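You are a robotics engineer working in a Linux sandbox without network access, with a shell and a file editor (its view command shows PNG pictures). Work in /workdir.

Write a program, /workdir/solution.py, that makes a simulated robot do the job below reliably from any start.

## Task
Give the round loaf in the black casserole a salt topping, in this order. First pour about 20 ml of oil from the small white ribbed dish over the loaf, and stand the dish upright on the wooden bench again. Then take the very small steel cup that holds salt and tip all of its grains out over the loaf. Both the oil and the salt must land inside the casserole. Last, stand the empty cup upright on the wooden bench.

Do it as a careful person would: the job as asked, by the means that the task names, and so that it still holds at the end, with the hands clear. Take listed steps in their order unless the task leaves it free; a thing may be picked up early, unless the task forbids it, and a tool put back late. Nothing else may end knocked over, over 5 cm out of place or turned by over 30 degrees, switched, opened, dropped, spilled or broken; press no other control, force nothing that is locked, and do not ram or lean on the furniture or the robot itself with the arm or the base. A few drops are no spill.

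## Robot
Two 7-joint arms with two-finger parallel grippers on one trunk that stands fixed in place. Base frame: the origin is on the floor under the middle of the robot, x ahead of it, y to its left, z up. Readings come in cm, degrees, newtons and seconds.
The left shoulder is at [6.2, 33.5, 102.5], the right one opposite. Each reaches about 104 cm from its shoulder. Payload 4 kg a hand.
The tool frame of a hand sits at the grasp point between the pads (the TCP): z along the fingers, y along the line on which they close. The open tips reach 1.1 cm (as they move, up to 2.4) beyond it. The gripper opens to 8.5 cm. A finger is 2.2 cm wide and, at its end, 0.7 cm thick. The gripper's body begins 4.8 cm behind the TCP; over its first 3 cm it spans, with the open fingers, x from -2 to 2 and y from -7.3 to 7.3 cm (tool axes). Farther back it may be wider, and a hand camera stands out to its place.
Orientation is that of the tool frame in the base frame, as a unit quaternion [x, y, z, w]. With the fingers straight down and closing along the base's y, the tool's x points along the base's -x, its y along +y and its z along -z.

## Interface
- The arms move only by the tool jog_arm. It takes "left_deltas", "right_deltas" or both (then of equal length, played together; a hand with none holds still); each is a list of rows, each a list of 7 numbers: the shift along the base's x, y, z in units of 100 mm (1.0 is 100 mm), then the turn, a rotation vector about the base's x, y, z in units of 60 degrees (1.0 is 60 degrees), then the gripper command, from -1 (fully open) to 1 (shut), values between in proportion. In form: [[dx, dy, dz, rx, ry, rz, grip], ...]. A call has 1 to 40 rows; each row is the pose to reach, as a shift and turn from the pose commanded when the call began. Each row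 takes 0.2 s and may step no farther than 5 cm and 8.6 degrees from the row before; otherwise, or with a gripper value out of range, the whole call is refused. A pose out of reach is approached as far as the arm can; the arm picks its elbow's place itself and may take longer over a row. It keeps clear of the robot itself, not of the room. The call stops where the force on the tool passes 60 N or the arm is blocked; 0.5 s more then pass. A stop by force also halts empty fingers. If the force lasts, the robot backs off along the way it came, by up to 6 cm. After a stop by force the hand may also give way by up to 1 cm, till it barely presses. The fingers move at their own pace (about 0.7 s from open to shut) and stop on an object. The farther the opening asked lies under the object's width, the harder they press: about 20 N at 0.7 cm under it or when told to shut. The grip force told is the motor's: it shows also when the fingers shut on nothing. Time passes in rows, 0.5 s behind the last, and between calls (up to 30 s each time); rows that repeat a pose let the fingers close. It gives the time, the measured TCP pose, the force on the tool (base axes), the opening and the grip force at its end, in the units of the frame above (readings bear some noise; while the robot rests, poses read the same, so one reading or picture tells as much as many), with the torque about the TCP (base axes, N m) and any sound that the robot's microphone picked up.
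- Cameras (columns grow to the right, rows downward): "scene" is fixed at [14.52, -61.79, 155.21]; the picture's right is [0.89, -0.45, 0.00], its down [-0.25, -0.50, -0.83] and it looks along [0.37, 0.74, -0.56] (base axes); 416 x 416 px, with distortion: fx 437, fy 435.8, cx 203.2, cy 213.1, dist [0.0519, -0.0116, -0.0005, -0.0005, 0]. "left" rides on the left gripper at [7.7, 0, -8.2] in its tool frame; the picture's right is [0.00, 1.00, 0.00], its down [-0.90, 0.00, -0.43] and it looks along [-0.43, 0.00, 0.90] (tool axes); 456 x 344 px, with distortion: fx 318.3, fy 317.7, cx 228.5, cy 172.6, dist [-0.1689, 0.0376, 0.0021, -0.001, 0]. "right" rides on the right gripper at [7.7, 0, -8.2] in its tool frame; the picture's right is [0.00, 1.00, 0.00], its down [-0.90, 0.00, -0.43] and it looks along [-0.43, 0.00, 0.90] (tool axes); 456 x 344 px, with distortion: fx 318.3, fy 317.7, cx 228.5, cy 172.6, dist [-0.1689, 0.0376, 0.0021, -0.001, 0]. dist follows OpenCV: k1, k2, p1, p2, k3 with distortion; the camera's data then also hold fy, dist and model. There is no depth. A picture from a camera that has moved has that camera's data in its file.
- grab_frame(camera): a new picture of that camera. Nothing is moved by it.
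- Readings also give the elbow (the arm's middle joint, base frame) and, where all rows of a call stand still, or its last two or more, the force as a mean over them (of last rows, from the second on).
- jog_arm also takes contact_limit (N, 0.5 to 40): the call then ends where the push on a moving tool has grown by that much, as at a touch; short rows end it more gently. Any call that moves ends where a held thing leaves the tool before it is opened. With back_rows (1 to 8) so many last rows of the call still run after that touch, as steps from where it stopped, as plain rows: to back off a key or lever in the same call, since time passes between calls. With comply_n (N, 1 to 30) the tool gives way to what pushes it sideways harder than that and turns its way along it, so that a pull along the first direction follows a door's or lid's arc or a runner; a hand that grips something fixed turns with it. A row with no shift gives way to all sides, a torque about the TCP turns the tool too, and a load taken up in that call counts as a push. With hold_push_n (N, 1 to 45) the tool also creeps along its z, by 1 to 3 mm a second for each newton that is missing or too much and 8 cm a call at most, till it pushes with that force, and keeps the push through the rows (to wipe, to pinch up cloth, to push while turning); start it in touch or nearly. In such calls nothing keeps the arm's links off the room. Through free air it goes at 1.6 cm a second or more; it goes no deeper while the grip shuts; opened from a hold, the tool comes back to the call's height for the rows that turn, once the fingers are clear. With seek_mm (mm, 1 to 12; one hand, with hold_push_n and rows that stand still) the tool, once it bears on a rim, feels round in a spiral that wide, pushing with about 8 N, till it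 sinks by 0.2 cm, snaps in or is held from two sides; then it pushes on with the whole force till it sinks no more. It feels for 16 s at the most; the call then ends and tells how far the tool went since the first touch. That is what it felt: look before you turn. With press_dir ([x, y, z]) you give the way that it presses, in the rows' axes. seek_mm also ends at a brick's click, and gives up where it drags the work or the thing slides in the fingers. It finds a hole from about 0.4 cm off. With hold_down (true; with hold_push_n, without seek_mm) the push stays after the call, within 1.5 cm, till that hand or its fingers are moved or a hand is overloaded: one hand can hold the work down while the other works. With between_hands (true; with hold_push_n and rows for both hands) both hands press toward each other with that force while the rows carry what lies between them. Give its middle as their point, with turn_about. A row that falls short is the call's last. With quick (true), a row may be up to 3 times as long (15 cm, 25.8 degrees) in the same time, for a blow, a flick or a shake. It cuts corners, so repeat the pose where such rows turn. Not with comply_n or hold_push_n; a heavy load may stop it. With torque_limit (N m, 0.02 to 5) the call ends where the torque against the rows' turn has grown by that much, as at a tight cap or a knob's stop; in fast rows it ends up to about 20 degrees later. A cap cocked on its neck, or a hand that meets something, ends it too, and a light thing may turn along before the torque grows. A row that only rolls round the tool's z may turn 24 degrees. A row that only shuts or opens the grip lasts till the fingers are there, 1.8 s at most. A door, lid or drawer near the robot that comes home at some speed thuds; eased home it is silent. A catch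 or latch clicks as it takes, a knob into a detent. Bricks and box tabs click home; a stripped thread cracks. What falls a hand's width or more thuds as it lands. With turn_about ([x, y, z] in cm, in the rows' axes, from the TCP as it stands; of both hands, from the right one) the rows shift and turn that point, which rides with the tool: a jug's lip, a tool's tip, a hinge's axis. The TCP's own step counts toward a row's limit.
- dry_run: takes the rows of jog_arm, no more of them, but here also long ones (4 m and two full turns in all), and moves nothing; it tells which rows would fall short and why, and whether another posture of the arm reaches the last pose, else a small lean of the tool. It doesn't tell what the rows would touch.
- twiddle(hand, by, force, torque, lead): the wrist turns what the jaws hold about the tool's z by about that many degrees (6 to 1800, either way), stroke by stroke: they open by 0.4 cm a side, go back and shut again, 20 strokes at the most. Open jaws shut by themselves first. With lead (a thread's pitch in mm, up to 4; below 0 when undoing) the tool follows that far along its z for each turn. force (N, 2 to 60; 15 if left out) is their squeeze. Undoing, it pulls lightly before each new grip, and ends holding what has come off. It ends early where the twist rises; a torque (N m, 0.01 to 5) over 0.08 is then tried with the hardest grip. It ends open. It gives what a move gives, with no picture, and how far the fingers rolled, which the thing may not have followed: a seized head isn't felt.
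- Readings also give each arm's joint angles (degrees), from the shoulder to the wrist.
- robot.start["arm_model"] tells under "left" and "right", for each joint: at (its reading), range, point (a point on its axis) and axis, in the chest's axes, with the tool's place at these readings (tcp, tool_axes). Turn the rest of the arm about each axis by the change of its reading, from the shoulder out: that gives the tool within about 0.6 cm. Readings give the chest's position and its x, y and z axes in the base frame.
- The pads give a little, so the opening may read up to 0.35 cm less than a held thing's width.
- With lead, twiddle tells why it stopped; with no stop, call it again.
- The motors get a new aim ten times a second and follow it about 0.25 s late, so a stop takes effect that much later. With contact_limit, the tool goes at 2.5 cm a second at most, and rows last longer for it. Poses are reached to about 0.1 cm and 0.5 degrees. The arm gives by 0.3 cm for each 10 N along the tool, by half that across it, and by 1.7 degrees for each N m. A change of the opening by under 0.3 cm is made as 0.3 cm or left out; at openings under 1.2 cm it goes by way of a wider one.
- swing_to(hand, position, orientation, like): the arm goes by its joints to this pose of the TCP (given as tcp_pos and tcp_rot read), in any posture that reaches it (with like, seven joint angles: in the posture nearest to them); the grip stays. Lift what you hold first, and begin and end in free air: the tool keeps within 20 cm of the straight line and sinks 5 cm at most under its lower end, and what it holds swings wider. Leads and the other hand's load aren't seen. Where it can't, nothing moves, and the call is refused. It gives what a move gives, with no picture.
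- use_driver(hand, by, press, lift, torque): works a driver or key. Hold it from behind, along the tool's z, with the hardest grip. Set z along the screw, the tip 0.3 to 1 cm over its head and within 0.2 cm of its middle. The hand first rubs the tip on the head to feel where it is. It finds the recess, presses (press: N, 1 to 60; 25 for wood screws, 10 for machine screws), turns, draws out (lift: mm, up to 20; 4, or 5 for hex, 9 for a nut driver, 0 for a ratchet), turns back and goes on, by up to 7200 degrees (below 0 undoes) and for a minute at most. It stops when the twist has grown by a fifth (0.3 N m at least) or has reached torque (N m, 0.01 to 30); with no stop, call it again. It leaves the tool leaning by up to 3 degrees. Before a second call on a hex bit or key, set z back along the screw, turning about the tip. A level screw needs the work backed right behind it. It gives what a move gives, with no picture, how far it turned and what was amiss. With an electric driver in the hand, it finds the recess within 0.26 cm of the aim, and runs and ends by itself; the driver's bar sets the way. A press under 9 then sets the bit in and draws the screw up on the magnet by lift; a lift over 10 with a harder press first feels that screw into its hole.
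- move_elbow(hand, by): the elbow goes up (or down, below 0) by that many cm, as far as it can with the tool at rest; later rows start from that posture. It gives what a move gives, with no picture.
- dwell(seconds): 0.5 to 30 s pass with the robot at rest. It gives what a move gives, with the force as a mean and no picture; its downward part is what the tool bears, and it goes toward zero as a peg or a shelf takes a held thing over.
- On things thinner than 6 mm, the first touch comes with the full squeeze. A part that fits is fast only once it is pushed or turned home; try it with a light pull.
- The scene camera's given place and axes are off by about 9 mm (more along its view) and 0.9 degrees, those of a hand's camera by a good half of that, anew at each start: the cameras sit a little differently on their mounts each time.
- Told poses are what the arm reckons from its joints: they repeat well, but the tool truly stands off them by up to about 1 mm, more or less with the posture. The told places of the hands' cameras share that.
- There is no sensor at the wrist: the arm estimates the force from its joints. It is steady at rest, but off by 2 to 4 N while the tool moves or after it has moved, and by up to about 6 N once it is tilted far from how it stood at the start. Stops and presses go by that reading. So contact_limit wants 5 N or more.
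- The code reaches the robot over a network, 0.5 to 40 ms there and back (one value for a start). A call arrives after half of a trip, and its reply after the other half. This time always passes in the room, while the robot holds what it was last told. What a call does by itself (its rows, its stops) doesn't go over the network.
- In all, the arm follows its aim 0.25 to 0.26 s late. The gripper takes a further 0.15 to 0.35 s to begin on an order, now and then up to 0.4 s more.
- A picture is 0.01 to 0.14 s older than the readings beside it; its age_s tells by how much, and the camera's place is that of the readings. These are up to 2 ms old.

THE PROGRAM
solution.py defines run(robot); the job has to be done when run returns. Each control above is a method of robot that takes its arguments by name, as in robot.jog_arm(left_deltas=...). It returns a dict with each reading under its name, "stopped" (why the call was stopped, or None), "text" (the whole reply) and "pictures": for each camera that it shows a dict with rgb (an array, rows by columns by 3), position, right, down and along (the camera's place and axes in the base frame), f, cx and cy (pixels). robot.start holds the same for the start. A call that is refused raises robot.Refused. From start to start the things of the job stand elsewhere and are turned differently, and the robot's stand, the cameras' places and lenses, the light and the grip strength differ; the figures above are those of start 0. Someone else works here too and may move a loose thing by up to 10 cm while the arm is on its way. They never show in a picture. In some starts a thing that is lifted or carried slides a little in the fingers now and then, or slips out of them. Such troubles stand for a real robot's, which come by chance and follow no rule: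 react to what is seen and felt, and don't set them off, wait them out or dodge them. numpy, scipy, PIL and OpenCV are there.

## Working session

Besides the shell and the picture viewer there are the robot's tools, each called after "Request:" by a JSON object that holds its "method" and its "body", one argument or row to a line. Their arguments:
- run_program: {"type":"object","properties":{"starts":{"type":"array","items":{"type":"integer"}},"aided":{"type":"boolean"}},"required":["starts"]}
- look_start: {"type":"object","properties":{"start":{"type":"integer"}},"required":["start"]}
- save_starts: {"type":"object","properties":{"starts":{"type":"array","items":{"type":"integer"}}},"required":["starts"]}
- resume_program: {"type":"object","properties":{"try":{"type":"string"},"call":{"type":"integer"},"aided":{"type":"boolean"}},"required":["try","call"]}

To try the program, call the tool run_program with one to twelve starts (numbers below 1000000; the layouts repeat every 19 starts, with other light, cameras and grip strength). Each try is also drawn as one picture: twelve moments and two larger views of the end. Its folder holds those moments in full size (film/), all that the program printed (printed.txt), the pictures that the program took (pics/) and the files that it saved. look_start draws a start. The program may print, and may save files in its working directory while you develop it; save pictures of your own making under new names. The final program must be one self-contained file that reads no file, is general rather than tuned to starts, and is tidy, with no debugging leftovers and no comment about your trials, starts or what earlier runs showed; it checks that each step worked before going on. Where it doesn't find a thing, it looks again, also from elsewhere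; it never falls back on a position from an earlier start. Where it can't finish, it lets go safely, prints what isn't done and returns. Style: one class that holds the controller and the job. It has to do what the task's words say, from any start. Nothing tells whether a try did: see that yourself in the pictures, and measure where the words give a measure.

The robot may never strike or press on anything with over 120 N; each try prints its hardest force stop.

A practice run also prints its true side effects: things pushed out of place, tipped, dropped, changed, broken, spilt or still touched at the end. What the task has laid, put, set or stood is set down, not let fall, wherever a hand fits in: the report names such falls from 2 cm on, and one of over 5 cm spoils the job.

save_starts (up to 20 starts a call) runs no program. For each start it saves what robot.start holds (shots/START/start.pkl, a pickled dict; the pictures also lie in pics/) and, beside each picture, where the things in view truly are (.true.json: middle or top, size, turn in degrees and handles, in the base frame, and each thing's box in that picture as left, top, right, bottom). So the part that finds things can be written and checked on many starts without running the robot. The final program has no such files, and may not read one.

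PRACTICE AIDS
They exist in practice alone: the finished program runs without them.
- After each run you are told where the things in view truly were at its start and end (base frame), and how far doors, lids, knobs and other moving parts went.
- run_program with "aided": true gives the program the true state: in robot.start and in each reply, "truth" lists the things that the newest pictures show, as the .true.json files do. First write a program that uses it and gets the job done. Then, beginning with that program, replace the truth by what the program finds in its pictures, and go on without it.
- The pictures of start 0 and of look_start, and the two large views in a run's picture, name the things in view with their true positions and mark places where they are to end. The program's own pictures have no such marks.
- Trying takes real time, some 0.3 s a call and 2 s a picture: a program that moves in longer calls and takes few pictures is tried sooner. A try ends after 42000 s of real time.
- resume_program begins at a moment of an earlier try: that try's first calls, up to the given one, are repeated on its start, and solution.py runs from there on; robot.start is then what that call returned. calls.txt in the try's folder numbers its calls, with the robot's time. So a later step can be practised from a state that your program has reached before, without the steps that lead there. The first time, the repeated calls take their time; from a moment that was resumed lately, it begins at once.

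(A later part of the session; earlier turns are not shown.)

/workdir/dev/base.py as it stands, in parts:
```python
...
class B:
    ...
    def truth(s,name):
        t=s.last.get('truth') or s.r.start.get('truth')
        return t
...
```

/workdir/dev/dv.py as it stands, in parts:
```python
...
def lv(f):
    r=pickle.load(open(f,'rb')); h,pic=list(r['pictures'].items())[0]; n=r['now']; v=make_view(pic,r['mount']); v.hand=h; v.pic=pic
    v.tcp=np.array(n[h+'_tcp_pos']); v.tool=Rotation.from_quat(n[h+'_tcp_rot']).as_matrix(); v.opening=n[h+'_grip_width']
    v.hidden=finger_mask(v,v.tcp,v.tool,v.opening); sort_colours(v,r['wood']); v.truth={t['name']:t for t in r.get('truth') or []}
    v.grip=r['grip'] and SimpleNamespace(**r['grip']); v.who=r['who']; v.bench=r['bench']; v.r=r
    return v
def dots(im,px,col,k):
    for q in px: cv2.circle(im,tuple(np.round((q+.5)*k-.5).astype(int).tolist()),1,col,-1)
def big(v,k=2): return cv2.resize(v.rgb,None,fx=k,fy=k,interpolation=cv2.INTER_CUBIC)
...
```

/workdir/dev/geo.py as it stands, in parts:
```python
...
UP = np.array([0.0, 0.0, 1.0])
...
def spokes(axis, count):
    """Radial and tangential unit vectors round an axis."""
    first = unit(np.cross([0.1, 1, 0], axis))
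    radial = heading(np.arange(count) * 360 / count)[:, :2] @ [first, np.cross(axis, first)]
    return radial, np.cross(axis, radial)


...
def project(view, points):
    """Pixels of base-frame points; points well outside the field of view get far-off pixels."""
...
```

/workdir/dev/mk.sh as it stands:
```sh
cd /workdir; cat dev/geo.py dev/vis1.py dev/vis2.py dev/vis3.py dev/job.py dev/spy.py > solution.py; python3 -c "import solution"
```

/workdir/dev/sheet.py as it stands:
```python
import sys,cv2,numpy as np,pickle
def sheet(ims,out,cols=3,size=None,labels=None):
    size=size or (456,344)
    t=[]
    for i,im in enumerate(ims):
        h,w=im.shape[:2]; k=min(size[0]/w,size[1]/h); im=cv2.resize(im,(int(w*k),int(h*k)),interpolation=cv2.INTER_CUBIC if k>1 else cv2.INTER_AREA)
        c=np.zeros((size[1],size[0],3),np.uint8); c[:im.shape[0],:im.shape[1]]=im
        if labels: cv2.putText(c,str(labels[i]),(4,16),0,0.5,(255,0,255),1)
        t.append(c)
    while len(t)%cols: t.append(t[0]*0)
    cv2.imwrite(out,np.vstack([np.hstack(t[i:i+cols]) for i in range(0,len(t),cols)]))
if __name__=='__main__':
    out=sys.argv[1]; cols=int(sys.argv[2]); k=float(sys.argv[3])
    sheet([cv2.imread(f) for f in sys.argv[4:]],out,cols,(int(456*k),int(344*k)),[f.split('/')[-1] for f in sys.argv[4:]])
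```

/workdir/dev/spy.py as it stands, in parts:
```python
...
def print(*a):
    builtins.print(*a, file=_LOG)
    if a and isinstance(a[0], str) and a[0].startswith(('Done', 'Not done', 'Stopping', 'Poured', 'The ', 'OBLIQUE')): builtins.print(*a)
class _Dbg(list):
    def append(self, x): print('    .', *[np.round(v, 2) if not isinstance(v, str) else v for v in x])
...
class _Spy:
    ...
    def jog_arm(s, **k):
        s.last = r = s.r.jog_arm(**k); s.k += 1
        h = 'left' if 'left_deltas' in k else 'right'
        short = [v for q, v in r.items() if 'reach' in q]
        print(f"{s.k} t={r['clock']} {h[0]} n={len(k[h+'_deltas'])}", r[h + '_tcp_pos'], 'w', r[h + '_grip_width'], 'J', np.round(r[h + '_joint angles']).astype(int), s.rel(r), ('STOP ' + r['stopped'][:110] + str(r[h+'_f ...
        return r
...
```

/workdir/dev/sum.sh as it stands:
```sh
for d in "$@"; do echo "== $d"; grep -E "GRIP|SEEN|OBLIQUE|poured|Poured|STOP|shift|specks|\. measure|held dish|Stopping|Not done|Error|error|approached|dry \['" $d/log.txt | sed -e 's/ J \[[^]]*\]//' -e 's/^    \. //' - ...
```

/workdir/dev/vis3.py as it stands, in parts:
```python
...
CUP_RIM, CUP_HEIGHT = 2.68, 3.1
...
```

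```bash
cd /workdir && ls runs/012_start32 | head -60 | tr '\n' ' '; sh dev/sum.sh runs/012_*
```

```text
calls.txt film.png log.txt p01.pkl p02.pkl p03.pkl p04.pkl p05.pkl p06.pkl p07.pkl p08.pkl p09.pkl p10.pkl p11.pkl p12.pkl p13.pkl p14.pkl p15.pkl p16.pkl p17.pkl p18.pkl p19.pkl p20.pkl p21.pkl p22.pkl p23.pkl p24.pkl p25.pkl p26.pkl p27.pkl p28.pkl p29.pkl p30.pkl p31.pkl p32.pkl p33.pkl p34.pkl p35.pkl p36.pkl p37.pkl p38.pkl p39.pkl p40.pkl p41.pkl p42.pkl p43.pkl p44.pkl p45.pkl p46.pkl p47.pkl p48.pkl p49.pkl p50.pkl p51.pkl p52.pkl p53.pkl p54.pkl p55.pkl p56.pkl p57.pkl == runs/012_start20
OBLIQUE [76.2]; 
oil dish [ 56.06 -13.83 91.65] az -15 lean 25 side -1 room 3.97 best 5.74; seen [ 55.87 -13.87 91.73] 78.5; measure 0.87 0.91 74.74; seat 0.98 0.98 [ 2.39 -2.01 0.07]; seat 1.0 0.9 [ 2.52 -8.37 0.22]; seat 1.0 0.9 [ 2.65 -12.4 0.35]; poured 33.17 17.09; poured 33.52 0; 54 t=103.6 r n=20 [54.09, -17.67, 93.89] w 0.6 TRUE mid [-0.37 -4.02 3.68] tilt 17 | est mid [-0.36 -3.93 3.62] tilt 12.4 STOP stopped in row 18 (right hand): the; measure 0.99 0.92 54.43; Poured 20.3 ml of oil; the dish stands on the bench.; OBLIQUE [56.6]; 
salt cup [40.69 30.96 90.03] az 40 lean 42 side room 2.69 best 4.42; seen [40.59 31.07 89.93] 0; 88 PIC p19 ['cup_shift', 'sits_well', 'tip_out_cup']; cup shift [0. 0. 0.]; 93 PIC p20 ['cup_shift', 'sits_well', 'tip_out_cup']; cup shift [-0.1 0. 0.1]; specks 13; 105 PIC p23 ['cup_shift', 'tip_out_cup', 'do_salt']; cup shift [-0.1 0. 0. ]; 
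== runs/012_start21
OBLIQUE [55.5]; 
oil dish [ 49.59 -16.12 91.62] az 15 lean 25 side -1 room 10.27 best 13.33; seen [ 49.62 -16.15 91.61] 61.5; measure 0.98 0.68 57.45; seat 0.97 0.74 [ 2.2 1.99 -0.15]; seat 0.97 0.91 [ 2.15 1.86 -0.12]; seat 1.0 0.84 [ 2.15 1.47 -0.13]; poured 40.88 15.09; poured 42.46 18.49; poured 42.76 19.78; measure 0.97 0.7 38.12; Poured 19.3 ml of oil; the dish stands on the bench.; OBLIQUE [35.5, 34.4]; 
salt cup [43.43 28.91 89.83] az 30 lean 42 side room 2.84 best 6.22; seen [43.44 28.94 89.93] 0; 97 PIC p21 ['cup_shift', 'sits_well', 'tip_out_cup']; cup shift [-0.2 0. 0.5]; 102 PIC p22 ['cup_shift', 'sits_well', 'tip_out_cup']; cup shift [0. 0. 0.1]; specks 29; 114 PIC p25 ['cup_shift', 'tip_out_cup', 'do_salt']; cup shift [-0.4 0. 0.8]; 
== runs/012_start22
OBLIQUE [68.6, 65.9]; 
oil dish [ 40.66 -22.74 91.56] az 15 lean 25 side -1 room 13.85 best 13.85; seen [ 40.75 -22.71 91.63] 69.7; measure 1.0 0.91 69.65; seat 0.98 0.85 [ 2.19 1.35 -0.14]; seat 0.97 0.87 [ 2.2 1.19 -0.07]; seat 1.0 0.91 [ 2.14 1.32 -0.07]; poured 36.24 16.51; poured 36.89 18.56; 59 t=114.9 r n=5 [41.13, -26.91, 92.65] w 0.72 TRUE mid [-0.58 -4.04 3.11] tilt 4 | est mid [-0.68 -3.94 3. ] tilt 2.8 STOP stopped in row 4 (right hand): the; measure 0.97 0.85 50.08; Poured 19.6 ml of oil; the dish stands on the bench.; OBLIQUE [50.6, 48.1]; 
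salt cup [41.92 24.45 90.03] az 20 lean 42 side room 2.58 best 4.31; seen [41.95 24.41 89.93] 0; 98 PIC p21 ['cup_shift', 'sits_well', 'tip_out_cup']; cup shift [-0.9 0. 1.1]; 100 t=184.7 l n=6 [41.98, 24.4, 90.36] w 5.25 TRUE mid [-1.23 0.01 1.39] tilt 0 | est mid [-0.69 -0. 0.76] tilt 0.1 STOP stopped in row 3 (left hand): the; 
salt cup [42.01 24.4 89.98] az 20 lean 42 side room 2.6 best 4.34; seen [42.03 24.4 89.92] 0; 122 PIC p26 ['cup_shift', 'sits_well', 'tip_out_cup']; cup shift [-0.3 0. 0.4]; 127 PIC p27 ['cup_shift', 'sits_well', 'tip_out_cup']; cup shift [-0.2 0. 0. ]; specks 20; 139 PIC p30 ['cup_shift', 'tip_out_cup', 'do_salt']; cup shift [-0.5 0. 0.7]; 
== runs/012_start23
OBLIQUE [72.8, 72.9]; 
oil dish [ 53.28 -35.67 91.79] az 15 lean 25 side 1 room 3.71 best 5.08; seen [ 53.29 -35.39 91.67] 77.0; measure 0.97 0.93 76.7; seat 0.97 0.98 [ 2.39 -0.36 -0.05]; seat 0.97 0.95 [2.27 3.59 0.11]; seat 0.94 0.98 [2.28 3.47 0.07]; poured 33.1 14.11; poured 34.53 19.51; 59 t=115.6 r n=6 [51.54, -31.53, 92.87] w 0.7 TRUE mid [-0.41 3.93 3.23] tilt 8 | est mid [-0.41 4. 2.99] tilt 4.2 STOP stopped in row 4 (right hand): the; measure 0.96 0.94 57.85; Poured 18.9 ml of oil; the dish stands on the bench.; OBLIQUE [54.6, 55.5]; 
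salt cup [45.67 30.84 90.02] az 50 lean 42 side room 2.66 best 3.99; 
salt cup [45.65 30.84 90.03] az 50 lean 42 side room 2.67 best 4.01; seen [45.64 31.16 89.92] 0; 113 PIC p24 ['cup_shift', 'sits_well', 'tip_out_cup']; cup shift [-0.5 0. 1.1]; 
salt cup [45.67 30.92 89.94] az 50 lean 42 side room 2.6 best 4.0; seen [45.64 31.22 89.94] 0; 138 PIC p29 ['cup_shift', 'sits_well', 'tip_out_cup']; cup shift [-0.3 0. 0.6]; 143 PIC p30 ['cup_shift', 'sits_well', 'tip_out_cup']; cup shift [-0.3 0. 0.4]; specks 35; 155 PIC p33 ['cup_shift', 'tip_out_cup', 'do_salt']; cup shift [-0.4 0. 0.4]; 161 t=295.0 l n=6 [45.62, 31.21, 89.86] w 5.15 TRUE mid [-0.78 -0.29 0.86] tilt 9 | est mid [-0.69 0. 0.76] tilt 0.3 STOP stopped in row 5 (left hand): the; 
== runs/012_start24
OBLIQUE [69.0, 69.6]; 
oil dish [ 49.57 -24.86 91.62] az 15 lean 25 side -1 room 10.03 best 15.75; seen [ 49.59 -24.87 91.59] 73.2; measure 1.0 0.66 68.54; seat 1.0 0.7 [ 2.19 -0.5 -0.17]; seat 0.98 0.84 [ 2.23 -0.9 -0.18]; seat 1.0 0.8 [ 2.21 -0.52 -0.13]; poured 35.62 12.91; poured 37.71 19.32; measure 0.95 0.78 50.32; Poured 18.2 ml of oil; the dish stands on the bench.; OBLIQUE [49.6, 50.0]; 
salt cup [58.31 24.41 90.03] az -20 lean 42 side exit [-0.63 0.23 0.74] room 1.74 best 1.74; seen [58.23 24.46 90.04] 0; 98 PIC p21 ['cup_shift', 'sits_well', 'tip_out_cup']; cup shift [-0.1 0. 0.2]; 103 PIC p22 ['cup_shift', 'sits_well', 'tip_out_cup']; cup shift [-0.3 0. 0.5]; specks 21; 115 PIC p25 ['cup_shift', 'tip_out_cup', 'do_salt']; cup shift [-0.3 0. 0.6]; 
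== runs/012_start28
OBLIQUE [61.4, 60.8]; 
oil dish [ 46.96 -30.5 91.84] az 15 lean 25 side -1 room 4.4 best 12.21; seen [ 47.05 -30.53 91.68] 65.9; measure 0.98 0.6 59.4; seat 1.0 0.52 [ 2.34 0.25 -0.14]; seat 1.0 0.81 [ 2.42 -2.3 -0.06]; seat 1.0 0.73 [ 2.44 -1.96 -0.04]; poured 38.39 15.1; poured 39.79 18.39; poured 40.09 20.25; 63 t=130.8 r n=6 [47.51, -34.76, 93.08] w 0.6 TRUE mid [-0.3 -4.02 2.96] tilt 16 | est mid [-0.56 -3.95 2.74] tilt 3.1 STOP stopped in row 3 (right hand): the; measure 1.0 0.73 43.13; 
oil dish [ 48.11 -30.43 91.86] az 15 lean 25 side -1 room 3.53 best 11.63; seen [ 48.15 -30.47 91.7 ] 38.5; measure 0.96 0.62 40.62; seat 0.96 0.58 [ 2.21 0.62 -0.19]; seat 0.94 0.9 [ 2.28 -4.1 -0.14]; seat 0.94 0.77 [ 2.26 -3.71 -0.11]; poured 40.32 1.37; poured 40.62 1.34; poured 40.92 1.78; poured 41.22 1.7; poured 41.52 0; 126 t=265.6 r n=20 [48.61, -34.75, 93.23] w 0.68 TRUE mid [-0.29 -4.1 3.21] tilt 14 | est mid [-0.43 -3.93 2.7 ] tilt 4.9 STOP stopped in row 20 (right hand): the; measure 1.0 0.8 40.0; Poured 19.4 ml of oil; the dish stands on the bench.; OBLIQUE [36.6, 37.1]; 
salt cup [46.47 26.17 90.12] az 10 lean 42 side room 4.18 best 5.28; seen [46.44 26.07 90.01] 0; 165 PIC p36 ['cup_shift', 'sits_well', 'tip_out_cup']; cup shift [-0.3 0. 0.4]; 170 PIC p37 ['cup_shift', 'sits_well', 'tip_out_cup']; cup shift [-0.1 0. 0. ]; specks 16; 182 PIC p40 ['cup_shift', 'tip_out_cup', 'do_salt']; cup shift [-0.5 0. 0.5]; 
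== runs/012_start30
OBLIQUE [63.7]; 
oil dish [ 60.73 -25.11 91.62] az 15 lean 25 side -1 room 3.33 best 8.7; seen [ 60.71 -25.08 91.6 ] 68.3; measure 0.94 0.83 66.79; seat 0.98 0.91 [ 2.23 0.64 -0.09]; seat 0.95 0.89 [ 2.2 0.07 -0.05]; seat 1.0 0.83 [ 2.13 0.26 -0.06]; poured 38.05 16.18; poured 38.92 19.63; measure 0.94 0.79 45.26; Poured 21.5 ml of oil; the dish stands on the bench.; OBLIQUE [44.5]; 
salt cup [50.66 26.15 90.09] az 0 lean 42 side room 2.59 best 3.03; seen [50.52 26.16 89.96] 0; 89 PIC p19 ['cup_shift', 'sits_well', 'tip_out_cup']; cup shift [-0.2 0. 0.2]; 94 PIC p20 ['cup_shift', 'sits_well', 'tip_out_cup']; cup shift [-0.2 0. 0.5]; specks 25; 106 PIC p23 ['cup_shift', 'tip_out_cup', 'do_salt']; cup shift [-0.3 0. 0.6]; 
== runs/012_start32
OBLIQUE [66.7, 66.6]; 
oil dish [60.49 -8.1 91.65] az 15 lean 25 side -1 room 2.68 best 5.59; seen [60.42 -7.9 91.58] 68.4; measure 0.99 0.8 65.14; seat 0.9 0.89 [2.35 0.55 0.03]; seat 0.95 0.83 [2.34 0.43 0.1 ]; seat 0.95 0.78 [ 2.37 -0.39 0.06]; poured 37.79 19.09; 55 t=101.0 r n=5 [60.91, -12.18, 92.38] w 0.72 TRUE mid [-0.73 -4.08 2.75] tilt 4 | est mid [-0.68 -4.01 2.84] tilt 2.2 STOP stopped in row 5 (right hand): the; measure 0.86 0.91 47.47; Poured 17.7 ml of oil; the dish stands on the bench.; OBLIQUE [47.8, 47.7]; 
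salt cup [49.54 32.51 89.83] az 20 lean 42 side room 3.15 best 3.94; seen [49.75 32.46 89.89] 0; 94 PIC p20 ['cup_shift', 'sits_well', 'tip_out_cup']; cup shift [-0.7 0. 1.3]; 
salt cup [49.57 32.44 89.87] az 20 lean 42 side room 3.21 best 3.86; seen [49.75 32.39 89.91] 0; 119 PIC p25 ['cup_shift', 'sits_well', 'tip_out_cup']; cup shift [-0.7 0. 1.3]; 
salt cup [49.55 32.35 89.93] az 10 lean 42 side room 2.58 best 3.79; seen [49.79 32.26 89.89] 0; 144 PIC p30 ['cup_shift', 'sits_well', 'tip_out_cup']; cup shift [-0.7 0. 1.4]; 
salt cup [49.58 32.28 89.85] az 10 lean 42 side room 2.64 best 3.73; 
salt cup [49.6 32.27 89.88] az 10 lean 42 side room 2.71 best 3.72; 
salt cup [49.6 32.27 89.85] az 10 lean 42 side room 2.71 best 3.73; 
salt cup [49.57 32.28 89.86] az 10 lean 42 side room 2.71 best 3.73; 
salt cup [49.58 32.29 89.9 ] az 10 lean 42 side room 2.7 best 3.73; seen [49.81 32.2 89.91] 0; 229 t=385.0 l n=4 [49.83, 32.23, 101.28] w 2.6 TRUE mid [-6.77 -3.3 10.17] tilt 73 | est mid [-0.69 0. 0.76] tilt 0.1 STOP stopped in row 4 (left hand): the held thing le; Stopping: the salt cup isn't to be seen standing on the bench; Not done: tip out the salt; stand the cup on the bench; 
```

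```bash
cd /workdir && sed -n '/GRIP the salt cup/,$p' runs/012_start32/log.txt | grep -E "TRUE|cup |SEEN" | sed -e 's/ J \[[^]]*\]//' -e 's/| est mid \[[^]]*\]/est/' | grep -v GRIP | cut -c1-200 | awk '/^    \. cup [0-9]/{printf "%s;",$0; next}{print}' | head -60
```

```text
    . cup 0.97 1.0;    . cup 0.59 1.0;SEEN the salt cup [49.75 32.46 89.89] 0 force 0.0
91 t=161.8 l n=3 [49.79, 32.4, 89.37] w 5.32 TRUE mid [-0.71 -0.07  0.53] tilt 0 est tilt 0.2   
92 t=163.0 l n=3 [49.74, 32.44, 90.39] w 5.32 TRUE mid [-0.68 -0.1   0.59] tilt 1 est tilt 0.2   
93 t=165.5 l n=10 [49.8, 32.51, 95.36] w 5.32 TRUE mid [-0.65 -0.03  0.58] tilt 0 est tilt 0.2   
    . cup shift [-0.7  0.   1.3]
95 t=170.1 l n=20 [49.75, 32.48, 90.34] w 5.32 TRUE mid [-0.66 -0.07  0.53] tilt 1 est tilt 0.2   
96 t=171.7 l n=5 [49.75, 32.41, 89.37] w 5.32 TRUE mid [-0.63 -0.04  0.47] tilt 0 est tilt 0.3   
    . cup 1.0 1.0;    . cup 1.0 1.0;    . cup 0.99 1.0;    . cup 0.59 0.97;SEEN the salt cup [49.75 32.39 89.91] 0 force 0.2
116 t=201.7 l n=3 [49.8, 32.37, 89.34] w 5.32 TRUE mid [-0.62 -0.07  0.57] tilt 0 est tilt 0.3   
117 t=202.8 l n=3 [49.8, 32.35, 90.41] w 5.32 TRUE mid [-0.6  -0.08  0.55] tilt 0 est tilt 0.3   
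118 t=205.4 l n=10 [49.73, 32.43, 95.36] w 5.32 TRUE mid [-0.61 -0.01  0.48] tilt 1 est tilt 0.5   
    . cup shift [-0.7  0.   1.3]
120 t=210.0 l n=20 [49.76, 32.42, 90.45] w 5.32 TRUE mid [-0.69 -0.04  0.52] tilt 0 est tilt 0.1   
121 t=211.8 l n=6 [49.75, 32.33, 89.36] w 5.32 TRUE mid [-0.69 -0.03  0.54] tilt 0 est tilt 0.2   
    . cup 1.0 1.0;    . cup 1.0 1.0;    . cup 1.0 1.0;    . cup 0.61 0.98;SEEN the salt cup [49.79 32.26 89.89] 0 force 0.0
141 t=242.2 l n=3 [49.85, 32.19, 89.36] w 5.28 TRUE mid [-0.68 -0.03  0.55] tilt 0 est tilt 0.4   
142 t=243.4 l n=3 [49.73, 32.28, 90.31] w 5.28 TRUE mid [-0.64 -0.04  0.52] tilt 1 est tilt 0.3   
143 t=245.9 l n=10 [49.77, 32.27, 95.41] w 5.28 TRUE mid [-0.59 -0.04  0.56] tilt 0 est tilt 0.3   
    . cup shift [-0.7  0.   1.4]
145 t=250.5 l n=20 [49.86, 32.26, 90.32] w 5.28 TRUE mid [-0.66 -0.07  0.51] tilt 0 est tilt 0.3   
146 t=252.1 l n=5 [49.77, 32.23, 89.37] w 5.28 TRUE mid [-0.56 -0.08  0.53] tilt 0 est tilt 0.4   
    . cup 1.0 1.0;    . cup 1.0 1.0;    . cup 1.0 1.0;    . cup 0.6 0.4;    . cup 1.0 1.0;    . cup 1.0 1.0;    . cup 0.59 0.22;    . cup 1.0 1.0;    . cup 1.0 1.0;    . cup 0.6 0.22;    . cup 1.0 1.0;    . cup 1.0 1.0;    . cup 0.61 0.21;    . cup 1.0 1.0;    . cup 1.0 1.0;    . cup 0.6 0.98;SEEN the salt cup [49.81 32.2  89.91] 0 force 0.1
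226 t=379.3 l n=3 [49.87, 32.22, 89.38] w 5.28 TRUE mid [-0.72 -0.01  0.54] tilt 0 est tilt 0.1   
227 t=380.4 l n=3 [49.81, 32.18, 90.37] w 5.28 TRUE mid [-0.73 -0.06  0.51] tilt 0 est tilt 0.1   
228 t=383.0 l n=10 [49.78, 32.18, 95.44] w 5.28 TRUE mid [-0.69 -0.05  0.51] tilt 0 est tilt 0.4   
229 t=385.0 l n=4 [49.83, 32.23, 101.28] w 2.6 TRUE mid [-6.77 -3.3  10.17] tilt 73 est tilt 0.1 STOP stopped in row 4 (left hand): the held thing left the tool; the commanded pose is now the measured
230 t=386.0 l n=2 [49.84, 32.21, 101.39] w 0.0 TRUE mid [-6.84 -3.34 10.24] tilt 73 est tilt 0.1   
231 t=387.8 l n=4 [49.81, 32.19, 95.37] w 0.0 TRUE mid [-2.79 -3.35  5.79] tilt 73 est tilt 0.1   
    . cup 0.61 0.48;    . cup 0.61 0.46;    . cup 0.61 0.42;    . cup 0.62 0.54;    . cup 0.62 0.32;    . cup 0.62 0.57;    . cup 0.63 0.69;    . cup 0.63 0.48;    . cup 0.63 0.51;    . cup 0.63 0.18;    . cup 0.62 0.56;    . cup 0.62 0.27;    . cup 0.62 0.16;    . cup 0.55 0.58;    . cup 0.55 0.34;    . cup 0.55 0.25;    . cup 0.78 0.57;    . cup 0.78 0.62;    . cup 0.67 0.53;    . cup 0.67 0.31;    . cup 0.67 0.3;    . cup 0.61 0.4;    . cup 0.61 0.31;    . cup 0.61 0.36;    . cup 0.53 0.12;    . cup 0.53 0.12;    . cup 0.53 0.17;    . cup 0.5 0.33;    . cup 0.5 0.3;    . cup 0.5 0.37;    . cup 0.64 0.7;    . cup 0.55 0.52;    . cup 0.55 0.23;    . cup 0.55 0.56;    . cup 0.47 0.27;    . cup 0.47 0.24;    . cup 0.47 0.42;Stopping: the salt cup isn't to be seen standing on the bench
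Not done: tip out the salt; stand the cup on the bench
```

```bash
cd /workdir && cat > dev/t23.py <<'E'
exec(open('dev/dv.py').read())
ims=[];L=[]
for a in sys.argv[1:]:
    run,ns=a.split(':')
    for n in ns.split(','):
        v=lv(f'runs/{run}/p{int(n):02d}.pkl'); im=big(v,2)
        t=v.truth.get('steel measuring cup')
        if t: dots(im,project(v,np.array(t['centre'])+1.55*UP+CUP_RIM*spokes(UP,40)[0]),(0,255,0),2)
        if v.grip and v.opening<6 and v.grip.radius<3:
            top,ax=v.tcp+v.tool@v.grip.top,v.tool@v.grip.axis; dots(im,project(v,top+CUP_RIM*spokes(ax,40)[0]),(255,0,0),2)
        ims.append(im[:,:,::-1]); L.append(f'{run[4:]} {n} {v.who[0]}')
sheet(ims,'dev/v.png',3,(540,408),L)
E
grep PIC runs/012_start32/log.txt | sed -n '17,46p' | awk '{printf "%s %s ",$3,$4}'; python3 dev/t23.py 012_start32:18,19,20,33,34,46
```

```text
p17 ['look_down', p18 ['close_in', p19 ['close_in', p20 ['cup_shift', p21 ['look_down', p22 ['look_down', p23 ['close_in', p24 ['close_in', p25 ['cup_shift', p26 ['look_down', p27 ['look_down', p28 ['close_in', p29 ['close_in', p30 ['cup_shift', p31 ['look_down', p32 ['look_down', p33 ['close_in', p34 ['close_in', p35 ['look_down', p36 ['close_in', p37 ['close_in', p38 ['look_down', p39 ['close_in', p40 ['close_in', p41 ['look_down', p42 ['close_in', p43 ['close_in', p44 ['look_down', p45 ['close_in', p46 ['close_in', 
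```

View /workdir/dev/v.png

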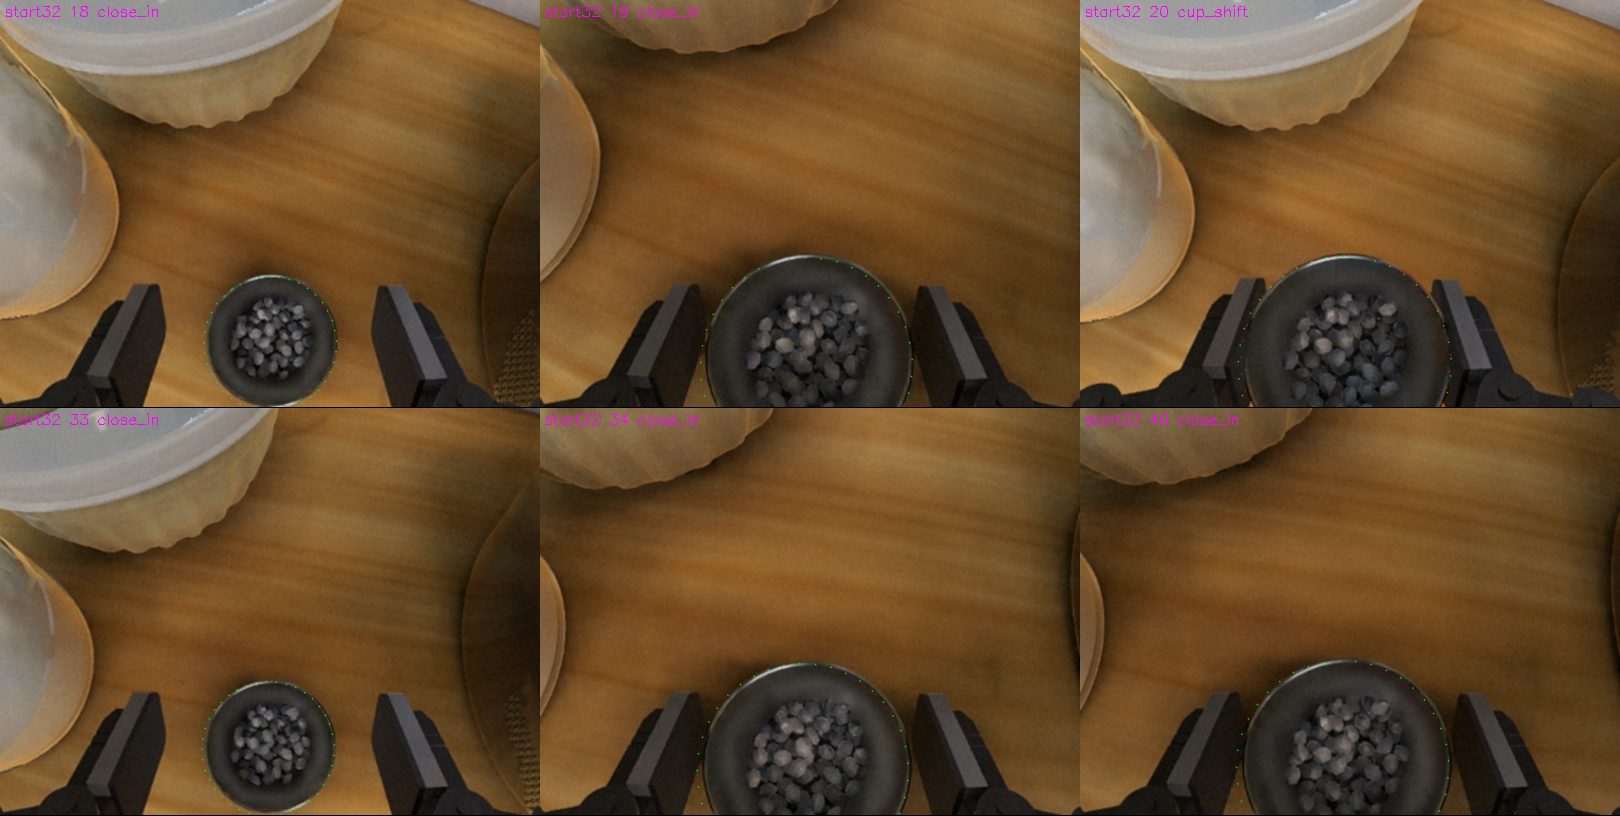

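```bash
cd /workdir && sed -n '222,232p' runs/012_start32/calls.txt | cut -c1-260; cat > solution.py <<'E'
import numpy as np
from scipy.spatial.transform import Rotation
np.set_printoptions(suppress=True, precision=2)
def run(robot):
    for i in range(4):
        r = robot.jog_arm(left_deltas=[[0,0,0.05*k,0,0,0,1] for k in range(1,7)])
        T={t['name']:t for t in r['truth']}['steel measuring cup']
        p=np.array(r['left_tcp_pos']); R=Rotation.from_quat(r['left_tcp_rot']).as_matrix()
        print(r['clock'],p,r['left_grip_width'],r['left_grip_force'],(np.array(T['centre'])-p)@R,T['tilt'],(r['stopped'] or '')[:60])
E
```

```text
222 375.3 s jog_arm
223 376.7 s jog_arm
224 376.7 s grab_frame
225 377.7 s jog_arm
226 379.3 s jog_arm
227 380.4 s jog_arm
228 383.0 s jog_arm
229 385.0 s jog_arm
230 386.0 s jog_arm
231 387.8 s jog_arm
232 389.8 s jog_arm
```

Request:
{"method": "resume_program", "body": {
  "try": "012_start32",
  "call": 228,
  "aided": true
}}

```text
start 32: the program ran to its end; ended at 390 s after 4 calls; force stops 0; side effects: lid cup tipped; spilled 12 ml or g; lid cup was dropped, not set down; something was spilt; picture: runs/013_start32/film.png
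truly, at the start (base frame, cm): oil dish middle [60.3, -7.9, 89.3], turned -53.0 degrees; casserole middle [57.0, 12.0, 92.6], turned 0.0 degrees; steel measuring cup middle [49.6, 32.5, 88.5], turned 57.0 degrees; jar lid middle [50.4, 47.0, 102.7], turned -90.0 degrees; sourdough loaf middle [56.9, 12.0, 91.0]; process poster board middle [79.7, 5.6, 123.0], turned -90.0 degrees
truly, at the end (base frame, cm): oil dish middle [60.3, -8.2, 89.3], turned -55.0 degrees; casserole middle [57.0, 12.0, 92.6], turned 0.0 degrees; steel measuring cup middle [53.3, 33.5, 89.2], turned 95.0 degrees; jar lid middle [50.4, 47.0, 102.7], turned -90.0 degrees; cream mug middle [61.0, 45.4, 102.5], turned 100.0 degrees; small ribbed bowl lid middle [63.6, 41.9, 96.9], turned -90.0 degrees; wide starter jar middle [50.4, 47.0, 95.2], turned -90.0 degrees; small ribbed bowl middle [63.6, 41.9, 92.2], turned -90.0 degrees; sourdough loaf middle [56.9, 12.0, 91.0]; small sieve middle [50.7, -66.6, 106.5], turned -149.0 degrees; salt jar lid middle [56.7, -42.0, 94.7], turned -90.0 degrees; salt jar middle [56.7, -42.0, 91.1], turned -90.0 degrees; flour tub lid middle [57.6, -69.2, 104.7], turned -95.0 degrees; process poster board middle [79.7, 5.6, 123.0], turned -90.0 degrees; large flour tub middle [89.0, 47.2, 97.7], turned -96.0 degrees
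384.7 [49.77 32.21 98.36] 5.28 30.8 [-0.63 -0.02  0.46] 0 
386.6 [ 49.75  32.16 101.36] 4.12 0.8 [-5.29 -0.8  11.56] 73 stopped in row 6 (left hand): the held thing left the tool; 
388.3 [ 49.76  32.14 104.38] 0.0 15.7 [-7.29 -0.84 13.82] 73 
390.1 [ 49.74  32.12 107.39] 0.0 15.6 [-9.27 -0.83 16.09] 73
```

```bash
cd /workdir && cat > solution.py <<'E'
import numpy as np
from scipy.spatial.transform import Rotation
np.set_printoptions(suppress=True, precision=2)
def run(robot):
    def go(rows, **k):
        r = robot.jog_arm(left_deltas=[[float(v) for v in row] for row in rows], **k)
        T={t['name']:t for t in r['truth']}['steel measuring cup']
        p=np.array(r['left_tcp_pos']); R=Rotation.from_quat(r['left_tcp_rot']).as_matrix()
        print(r['clock'],p,r['left_grip_width'],r['left_grip_force'],(np.array(T['centre'])-p)@R,T['tilt'],(r['stopped'] or '')[:60])
    R=Rotation.from_quat(robot.start['left_tcp_rot']).as_matrix()
    d=-R@[0.53,0,0.19]/10
    go([[*d,0,0,0,-0.566]]*2)
    go([[0,0,0,0,0,0,1]]*3)
    go([[0,0,0.05*k,0,0,0,1] for k in range(1,19)])
    for i in range(5): go([[0,0,0.035*k,0,0,0,1] for k in range(1,3)])
    go([[0,0,0.1*k,0,0,0,1] for k in range(1,9)])
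E
```

```text
(no output)
```

Request:
{"method": "resume_program", "body": {
  "try": "012_start32",
  "call": 225,
  "aided": true
}}

```text
start 32: the program ran to its end; ended at 391 s after 9 calls; force stops 0; side effects: spilled 5 ml or g; lid cup was dropped, not set down; something was spilt; picture: runs/014_start32/film.png
truly, at the start (base frame, cm): oil dish middle [60.3, -7.9, 89.3], turned -53.0 degrees; casserole middle [57.0, 12.0, 92.6], turned 0.0 degrees; steel measuring cup middle [49.6, 32.5, 88.5], turned 57.0 degrees; jar lid middle [50.4, 47.0, 102.7], turned -90.0 degrees; sourdough loaf middle [56.9, 12.0, 91.0]; process poster board middle [79.7, 5.6, 123.0], turned -90.0 degrees
truly, at the end (base frame, cm): oil dish middle [60.3, -8.2, 89.3], turned -55.0 degrees; casserole middle [57.0, 12.0, 92.6], turned 0.0 degrees; steel measuring cup middle [49.4, 33.5, 88.5], turned 69.0 degrees; jar lid middle [50.4, 47.0, 102.7], turned -90.0 degrees; cream mug middle [61.0, 45.4, 102.5], turned 100.0 degrees; small ribbed bowl lid middle [63.6, 41.9, 96.9], turned -90.0 degrees; wide starter jar middle [50.4, 47.0, 95.2], turned -90.0 degrees; small ribbed bowl middle [63.6, 41.9, 92.2], turned -90.0 degrees; sourdough loaf middle [56.9, 12.0, 91.0]; small sieve middle [50.7, -66.6, 106.5], turned -149.0 degrees; salt jar lid middle [56.7, -42.0, 94.7], turned -90.0 degrees; salt jar middle [56.7, -42.0, 91.1], turned -90.0 degrees; flour tub lid middle [57.6, -69.2, 104.7], turned -95.0 degrees; process poster board middle [79.7, 5.6, 123.0], turned -90.0 degrees; large flour tub middle [89.0, 47.2, 97.7], turned -96.0 degrees
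378.7 [49.36 32.15 89.17] 6.64 0.1 [-0.18 -0.09  0.74] 0 
380.7 [49.37 32.12 89.25] 5.28 30.5 [-0.19 -0.02  0.71] 0 
384.9 [49.31 32.07 98.18] 5.28 30.5 [-0.23 -0.08  0.71] 0 
385.8 [49.33 32.07 98.86] 5.28 30.7 [-0.16 -0.06  0.75] 0 
386.8 [49.36 32.07 99.56] 5.28 31.2 [-0.18 -0.07  0.73] 0 
387.7 [ 49.36  32.08 100.29] 5.28 0.1 [-2.21 -0.06  2.98] 3 
388.2 [ 49.34  32.06 100.45] 4.12 0.5 [-7.78 -1.41  9.07] 0 stopped in row 1 (left hand): the held thing left the tool; 
389.1 [ 49.31  32.08 101.15] 0.0 15.3 [-8.23 -1.37  9.61] 0 
391.4 [ 49.37  32.01 109.17] 0.0 16.6 [-13.65  -1.44  15.53] 0
```

```bash
cd /workdir; sh dev/mk.sh; rm -f log.txt; cat dev/e6.py | head -30; for r in 007_start0 007_start19 007_start8 008_start19; do echo == $r; cut -c1-210 runs/$r/printed.txt | head -14; done
```

```text
def run(robot):
    b=B(robot); N='steel measuring cup'
    find=lambda n:[np.array(t['centre']) for t in robot.start['truth'] if t['name']==n][0]
    cup=find(N)+[0,0,1.6]; pot=find('casserole')
    b.go('left',[38,24,120],frame(270,0)); b.go('left',aim(cup,frame(0,25),32),frame(0,25),hold=1); b.shot('left','top')
    al,az=45,(20 if cup[0]>48 else 45)
    R=frame(az,al); g=cup-[0,0,.4]
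    b.go('left',g+[0,0,18],R); b.go('left',g-R[:,2]*6+[0,0,2],R,grip=-.65,hold=1)
    b.go('left',g,R,step=1,contact_limit=8,hold=1)
    def rel(r):
        t=tr(r,N); p,Q=b.pose('left'); print('   *',round(p[2],1),t['tilt'],t['yaw'],np.round((np.array(t['centre'])-p),2),b.last['clock'],b.last['left_grip_width'],b.last['left_grip_force'])
    b.go('left',grip=1,hold=1); rel(b.shot('left','c2'))
    for h in (1,2,3,4,6,8,11,14):
        b.go('left',g+[0,0,h],R,step=.7); rel(b.last)
        if b.last['stopped']: break
    b.shot('left','c3')
    if b.last['left_grip_width']>5:
        for k in range(2):
            b.path('left',[(g+[0,0,14+h],R) for h in (2,4,6,4,2,0)]); rel(b.last)
        b.go('left',g+[0,0,1],R,step=1.5); b.go('left',g,R,step=.5,contact_limit=6)
    b.go('left',grip=-.65,hold=1); b.go('left',g+[0,0,14],R)
== 007_start0
   * 89.7 0 -108.0 [ 0.04  0.07 -1.17] 15.3 5.25 19.4
   * 90.7 1 -108.0 [ 0.02  0.   -1.11] 16.2 5.25 19.5
   * 91.7 1 -108.0 [ 0.05 -0.01 -1.14] 17.1 5.25 20.1
   * 92.7 1 -108.0 [ 0.05  0.05 -1.06] 18.0 5.25 19.9
   * 93.7 1 -108.0 [ 0.05 -0.02 -1.1 ] 18.9 5.25 20.2
   * 95.8 1 -108.0 [ 0.1   0.04 -1.07] 20.0 5.25 19.9
   * 97.7 1 -108.0 [ 0.04  0.   -1.16] 21.1 5.25 19.9
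   * 100.7 1 -108.0 [ 0.    0.05 -1.1 ] 22.6 5.25 20.3
   * 103.7 1 -108.0 [ 0.09  0.02 -1.16] 24.1 5.25 19.3
   * 103.7 1 -107.0 [ 0.07  0.01 -1.1 ] 26.0 5.25 19.7
   * 103.7 1 -108.0 [ 0.03  0.04 -1.09] 27.8 5.25 20.5
== 007_start19
   * 89.7 0 -108.0 [ 0.03  0.04 -1.19] 15.3 5.24 37.8
   * 90.8 1 -108.0 [ 0.09  0.04 -1.16] 16.3 5.24 38.0
   * 91.7 0 -108.0 [ 0.    0.04 -1.21] 17.2 5.24 37.7
   * 92.7 0 -108.0 [ 0.09  0.01 -1.17] 18.2 5.24 37.8
   * 93.7 0 -108.0 [ 0.09  0.01 -1.09] 19.1 5.24 37.9
   * 95.7 0 -108.0 [ 0.05 -0.01 -1.17] 20.3 5.24 37.6
   * 97.8 1 -108.0 [ 0.01  0.01 -1.18] 21.4 5.24 37.8
   * 100.6 0 -107.0 [ 0.06  0.06 -1.14] 22.9 5.24 38.3
   * 103.8 0 -108.0 [ 0.08  0.   -1.15] 24.5 5.24 37.9
   * 103.6 1 -108.0 [ 0.04 -0.04 -1.2 ] 26.3 5.24 38.1
   * 103.6 0 -108.0 [ 0.06 -0.01 -1.14] 28.0 5.24 38.0
== 007_start8
   * 89.7 0 85.0 [ 0.03  0.07 -1.2 ] 15.7 5.35 25.0
   * 90.7 1 85.0 [ 0.03  0.06 -1.22] 16.6 5.35 24.7
   * 91.7 0 84.0 [ 0.04  0.04 -1.18] 17.6 5.35 25.1
   * 92.7 1 85.0 [ 0.02  0.01 -1.2 ] 18.5 5.35 25.0
   * 93.7 1 85.0 [ 0.08  0.11 -1.22] 19.4 5.35 25.0
   * 95.7 1 85.0 [ 0.05  0.07 -1.18] 20.6 5.35 24.9
   * 97.7 0 85.0 [ 0.05  0.05 -1.12] 21.7 5.35 24.9
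   * 100.8 1 85.0 [ 0.11  0.05 -1.15] 23.2 5.35 24.9
   * 103.6 0 85.0 [ 0.07  0.06 -1.14] 24.7 5.35 24.6
   * 103.7 0 85.0 [ 0.    0.06 -1.22] 26.5 5.35 24.7
   * 103.7 0 85.0 [ 0.05  0.09 -1.18] 28.2 5.35 24.8
== 008_start19
right err [-0.01 -0.02  0.  ] 0.11 [12.8, -4.1, 6.1, 76.4, 0.3, 107.5, 173.4] [0.2, 2.2, -0.1] [-0.33, -0.23, -0.03] 8.52 1.7
left err [-0.01 -0.01 -0.06] 0.41 [22.0, 3.3, 7.3, 74.9, -0.6, 102.0, 74.9] [0.7, -1.7, 0.3] [0.21, 0.0, 0.23] 8.52 4.7
left err [-0.04  0.01  0.01] 0.52 [17.3, -3.7, 3.4, 102.8, 7.6, 56.9, -16.3] [0.2, 0.4, 2.2] [-0.32, 0.31, 0.09] 8.52 7.8
left err [0.08 0.   0.02] 0.18 [19.8, 0.0, -11.3, 118.4, 53.4, 43.5, -85.6] [-1.2, 0.2, 2.3] [-0.23, 0.03, 0.09] 8.52 9.8
left err [-0.07 -0.05  0.05] 0.24 [26.4, 10.5, -14.2, 135.7, 82.1, 40.6, -129.4] [1.1, 0.0, 3.7] [-0.24, 0.4, 0.26] 7.04 11.3
left err [-0.01  0.08 -0.03] 0.18 [23.9, 23.9, -9.2, 136.6, 106.4, 39.3, -150.8] [1.2, -1.0, 1.5] [0.0, 0.14, 0.37] 7.04 15.1
left err [-0.01 -0.01  0.03] 0.15 [24.0, 23.9, -9.2, 136.6, 106.3, 39.4, -150.7] [1.3, -1.0, 1.7] [0.01, 0.16, 0.36] 5.24 17.2
   * 89.7 0 -108.0 [-0.83 -0.02  0.87] 17.2 5.24 38.0
left err [ 0.06 -0.05  0.02] 0.3 [23.7, 16.5, -8.7, 133.6, 93.2, 35.9, -134.9] [-0.1, 0.3, 0.6] [-0.15, -0.01, -0.03] 5.24 19.0
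left err [-0.02  0.02  0.01] 0.24 [20.3, -0.4, -10.8, 118.2, 53.0, 43.8, -84.8] [-0.1, -0.3, 1.3] [-0.05, 0.05, 0.06] 5.24 22.0
   * 108.0 0 -108.0 [-0.78  0.03  0.79] 22.0 5.24 37.8
left err [ 0.05 -0.02 -0.06] 0.37 [20.8, 15.0, -21.0, 100.2, 41.9, 28.2, -49.5] [-0.6, 0.1, 1.4] [0.05, 0.09, 0.12] 5.24 25.4
   * 108.4 0 -148.0 [-0.84  0.    0.77] 25.4 5.24 37.7
   * 108.5 80 71.0 [-0.88  0.01  0.81] 31.1 5.24 37.9
```

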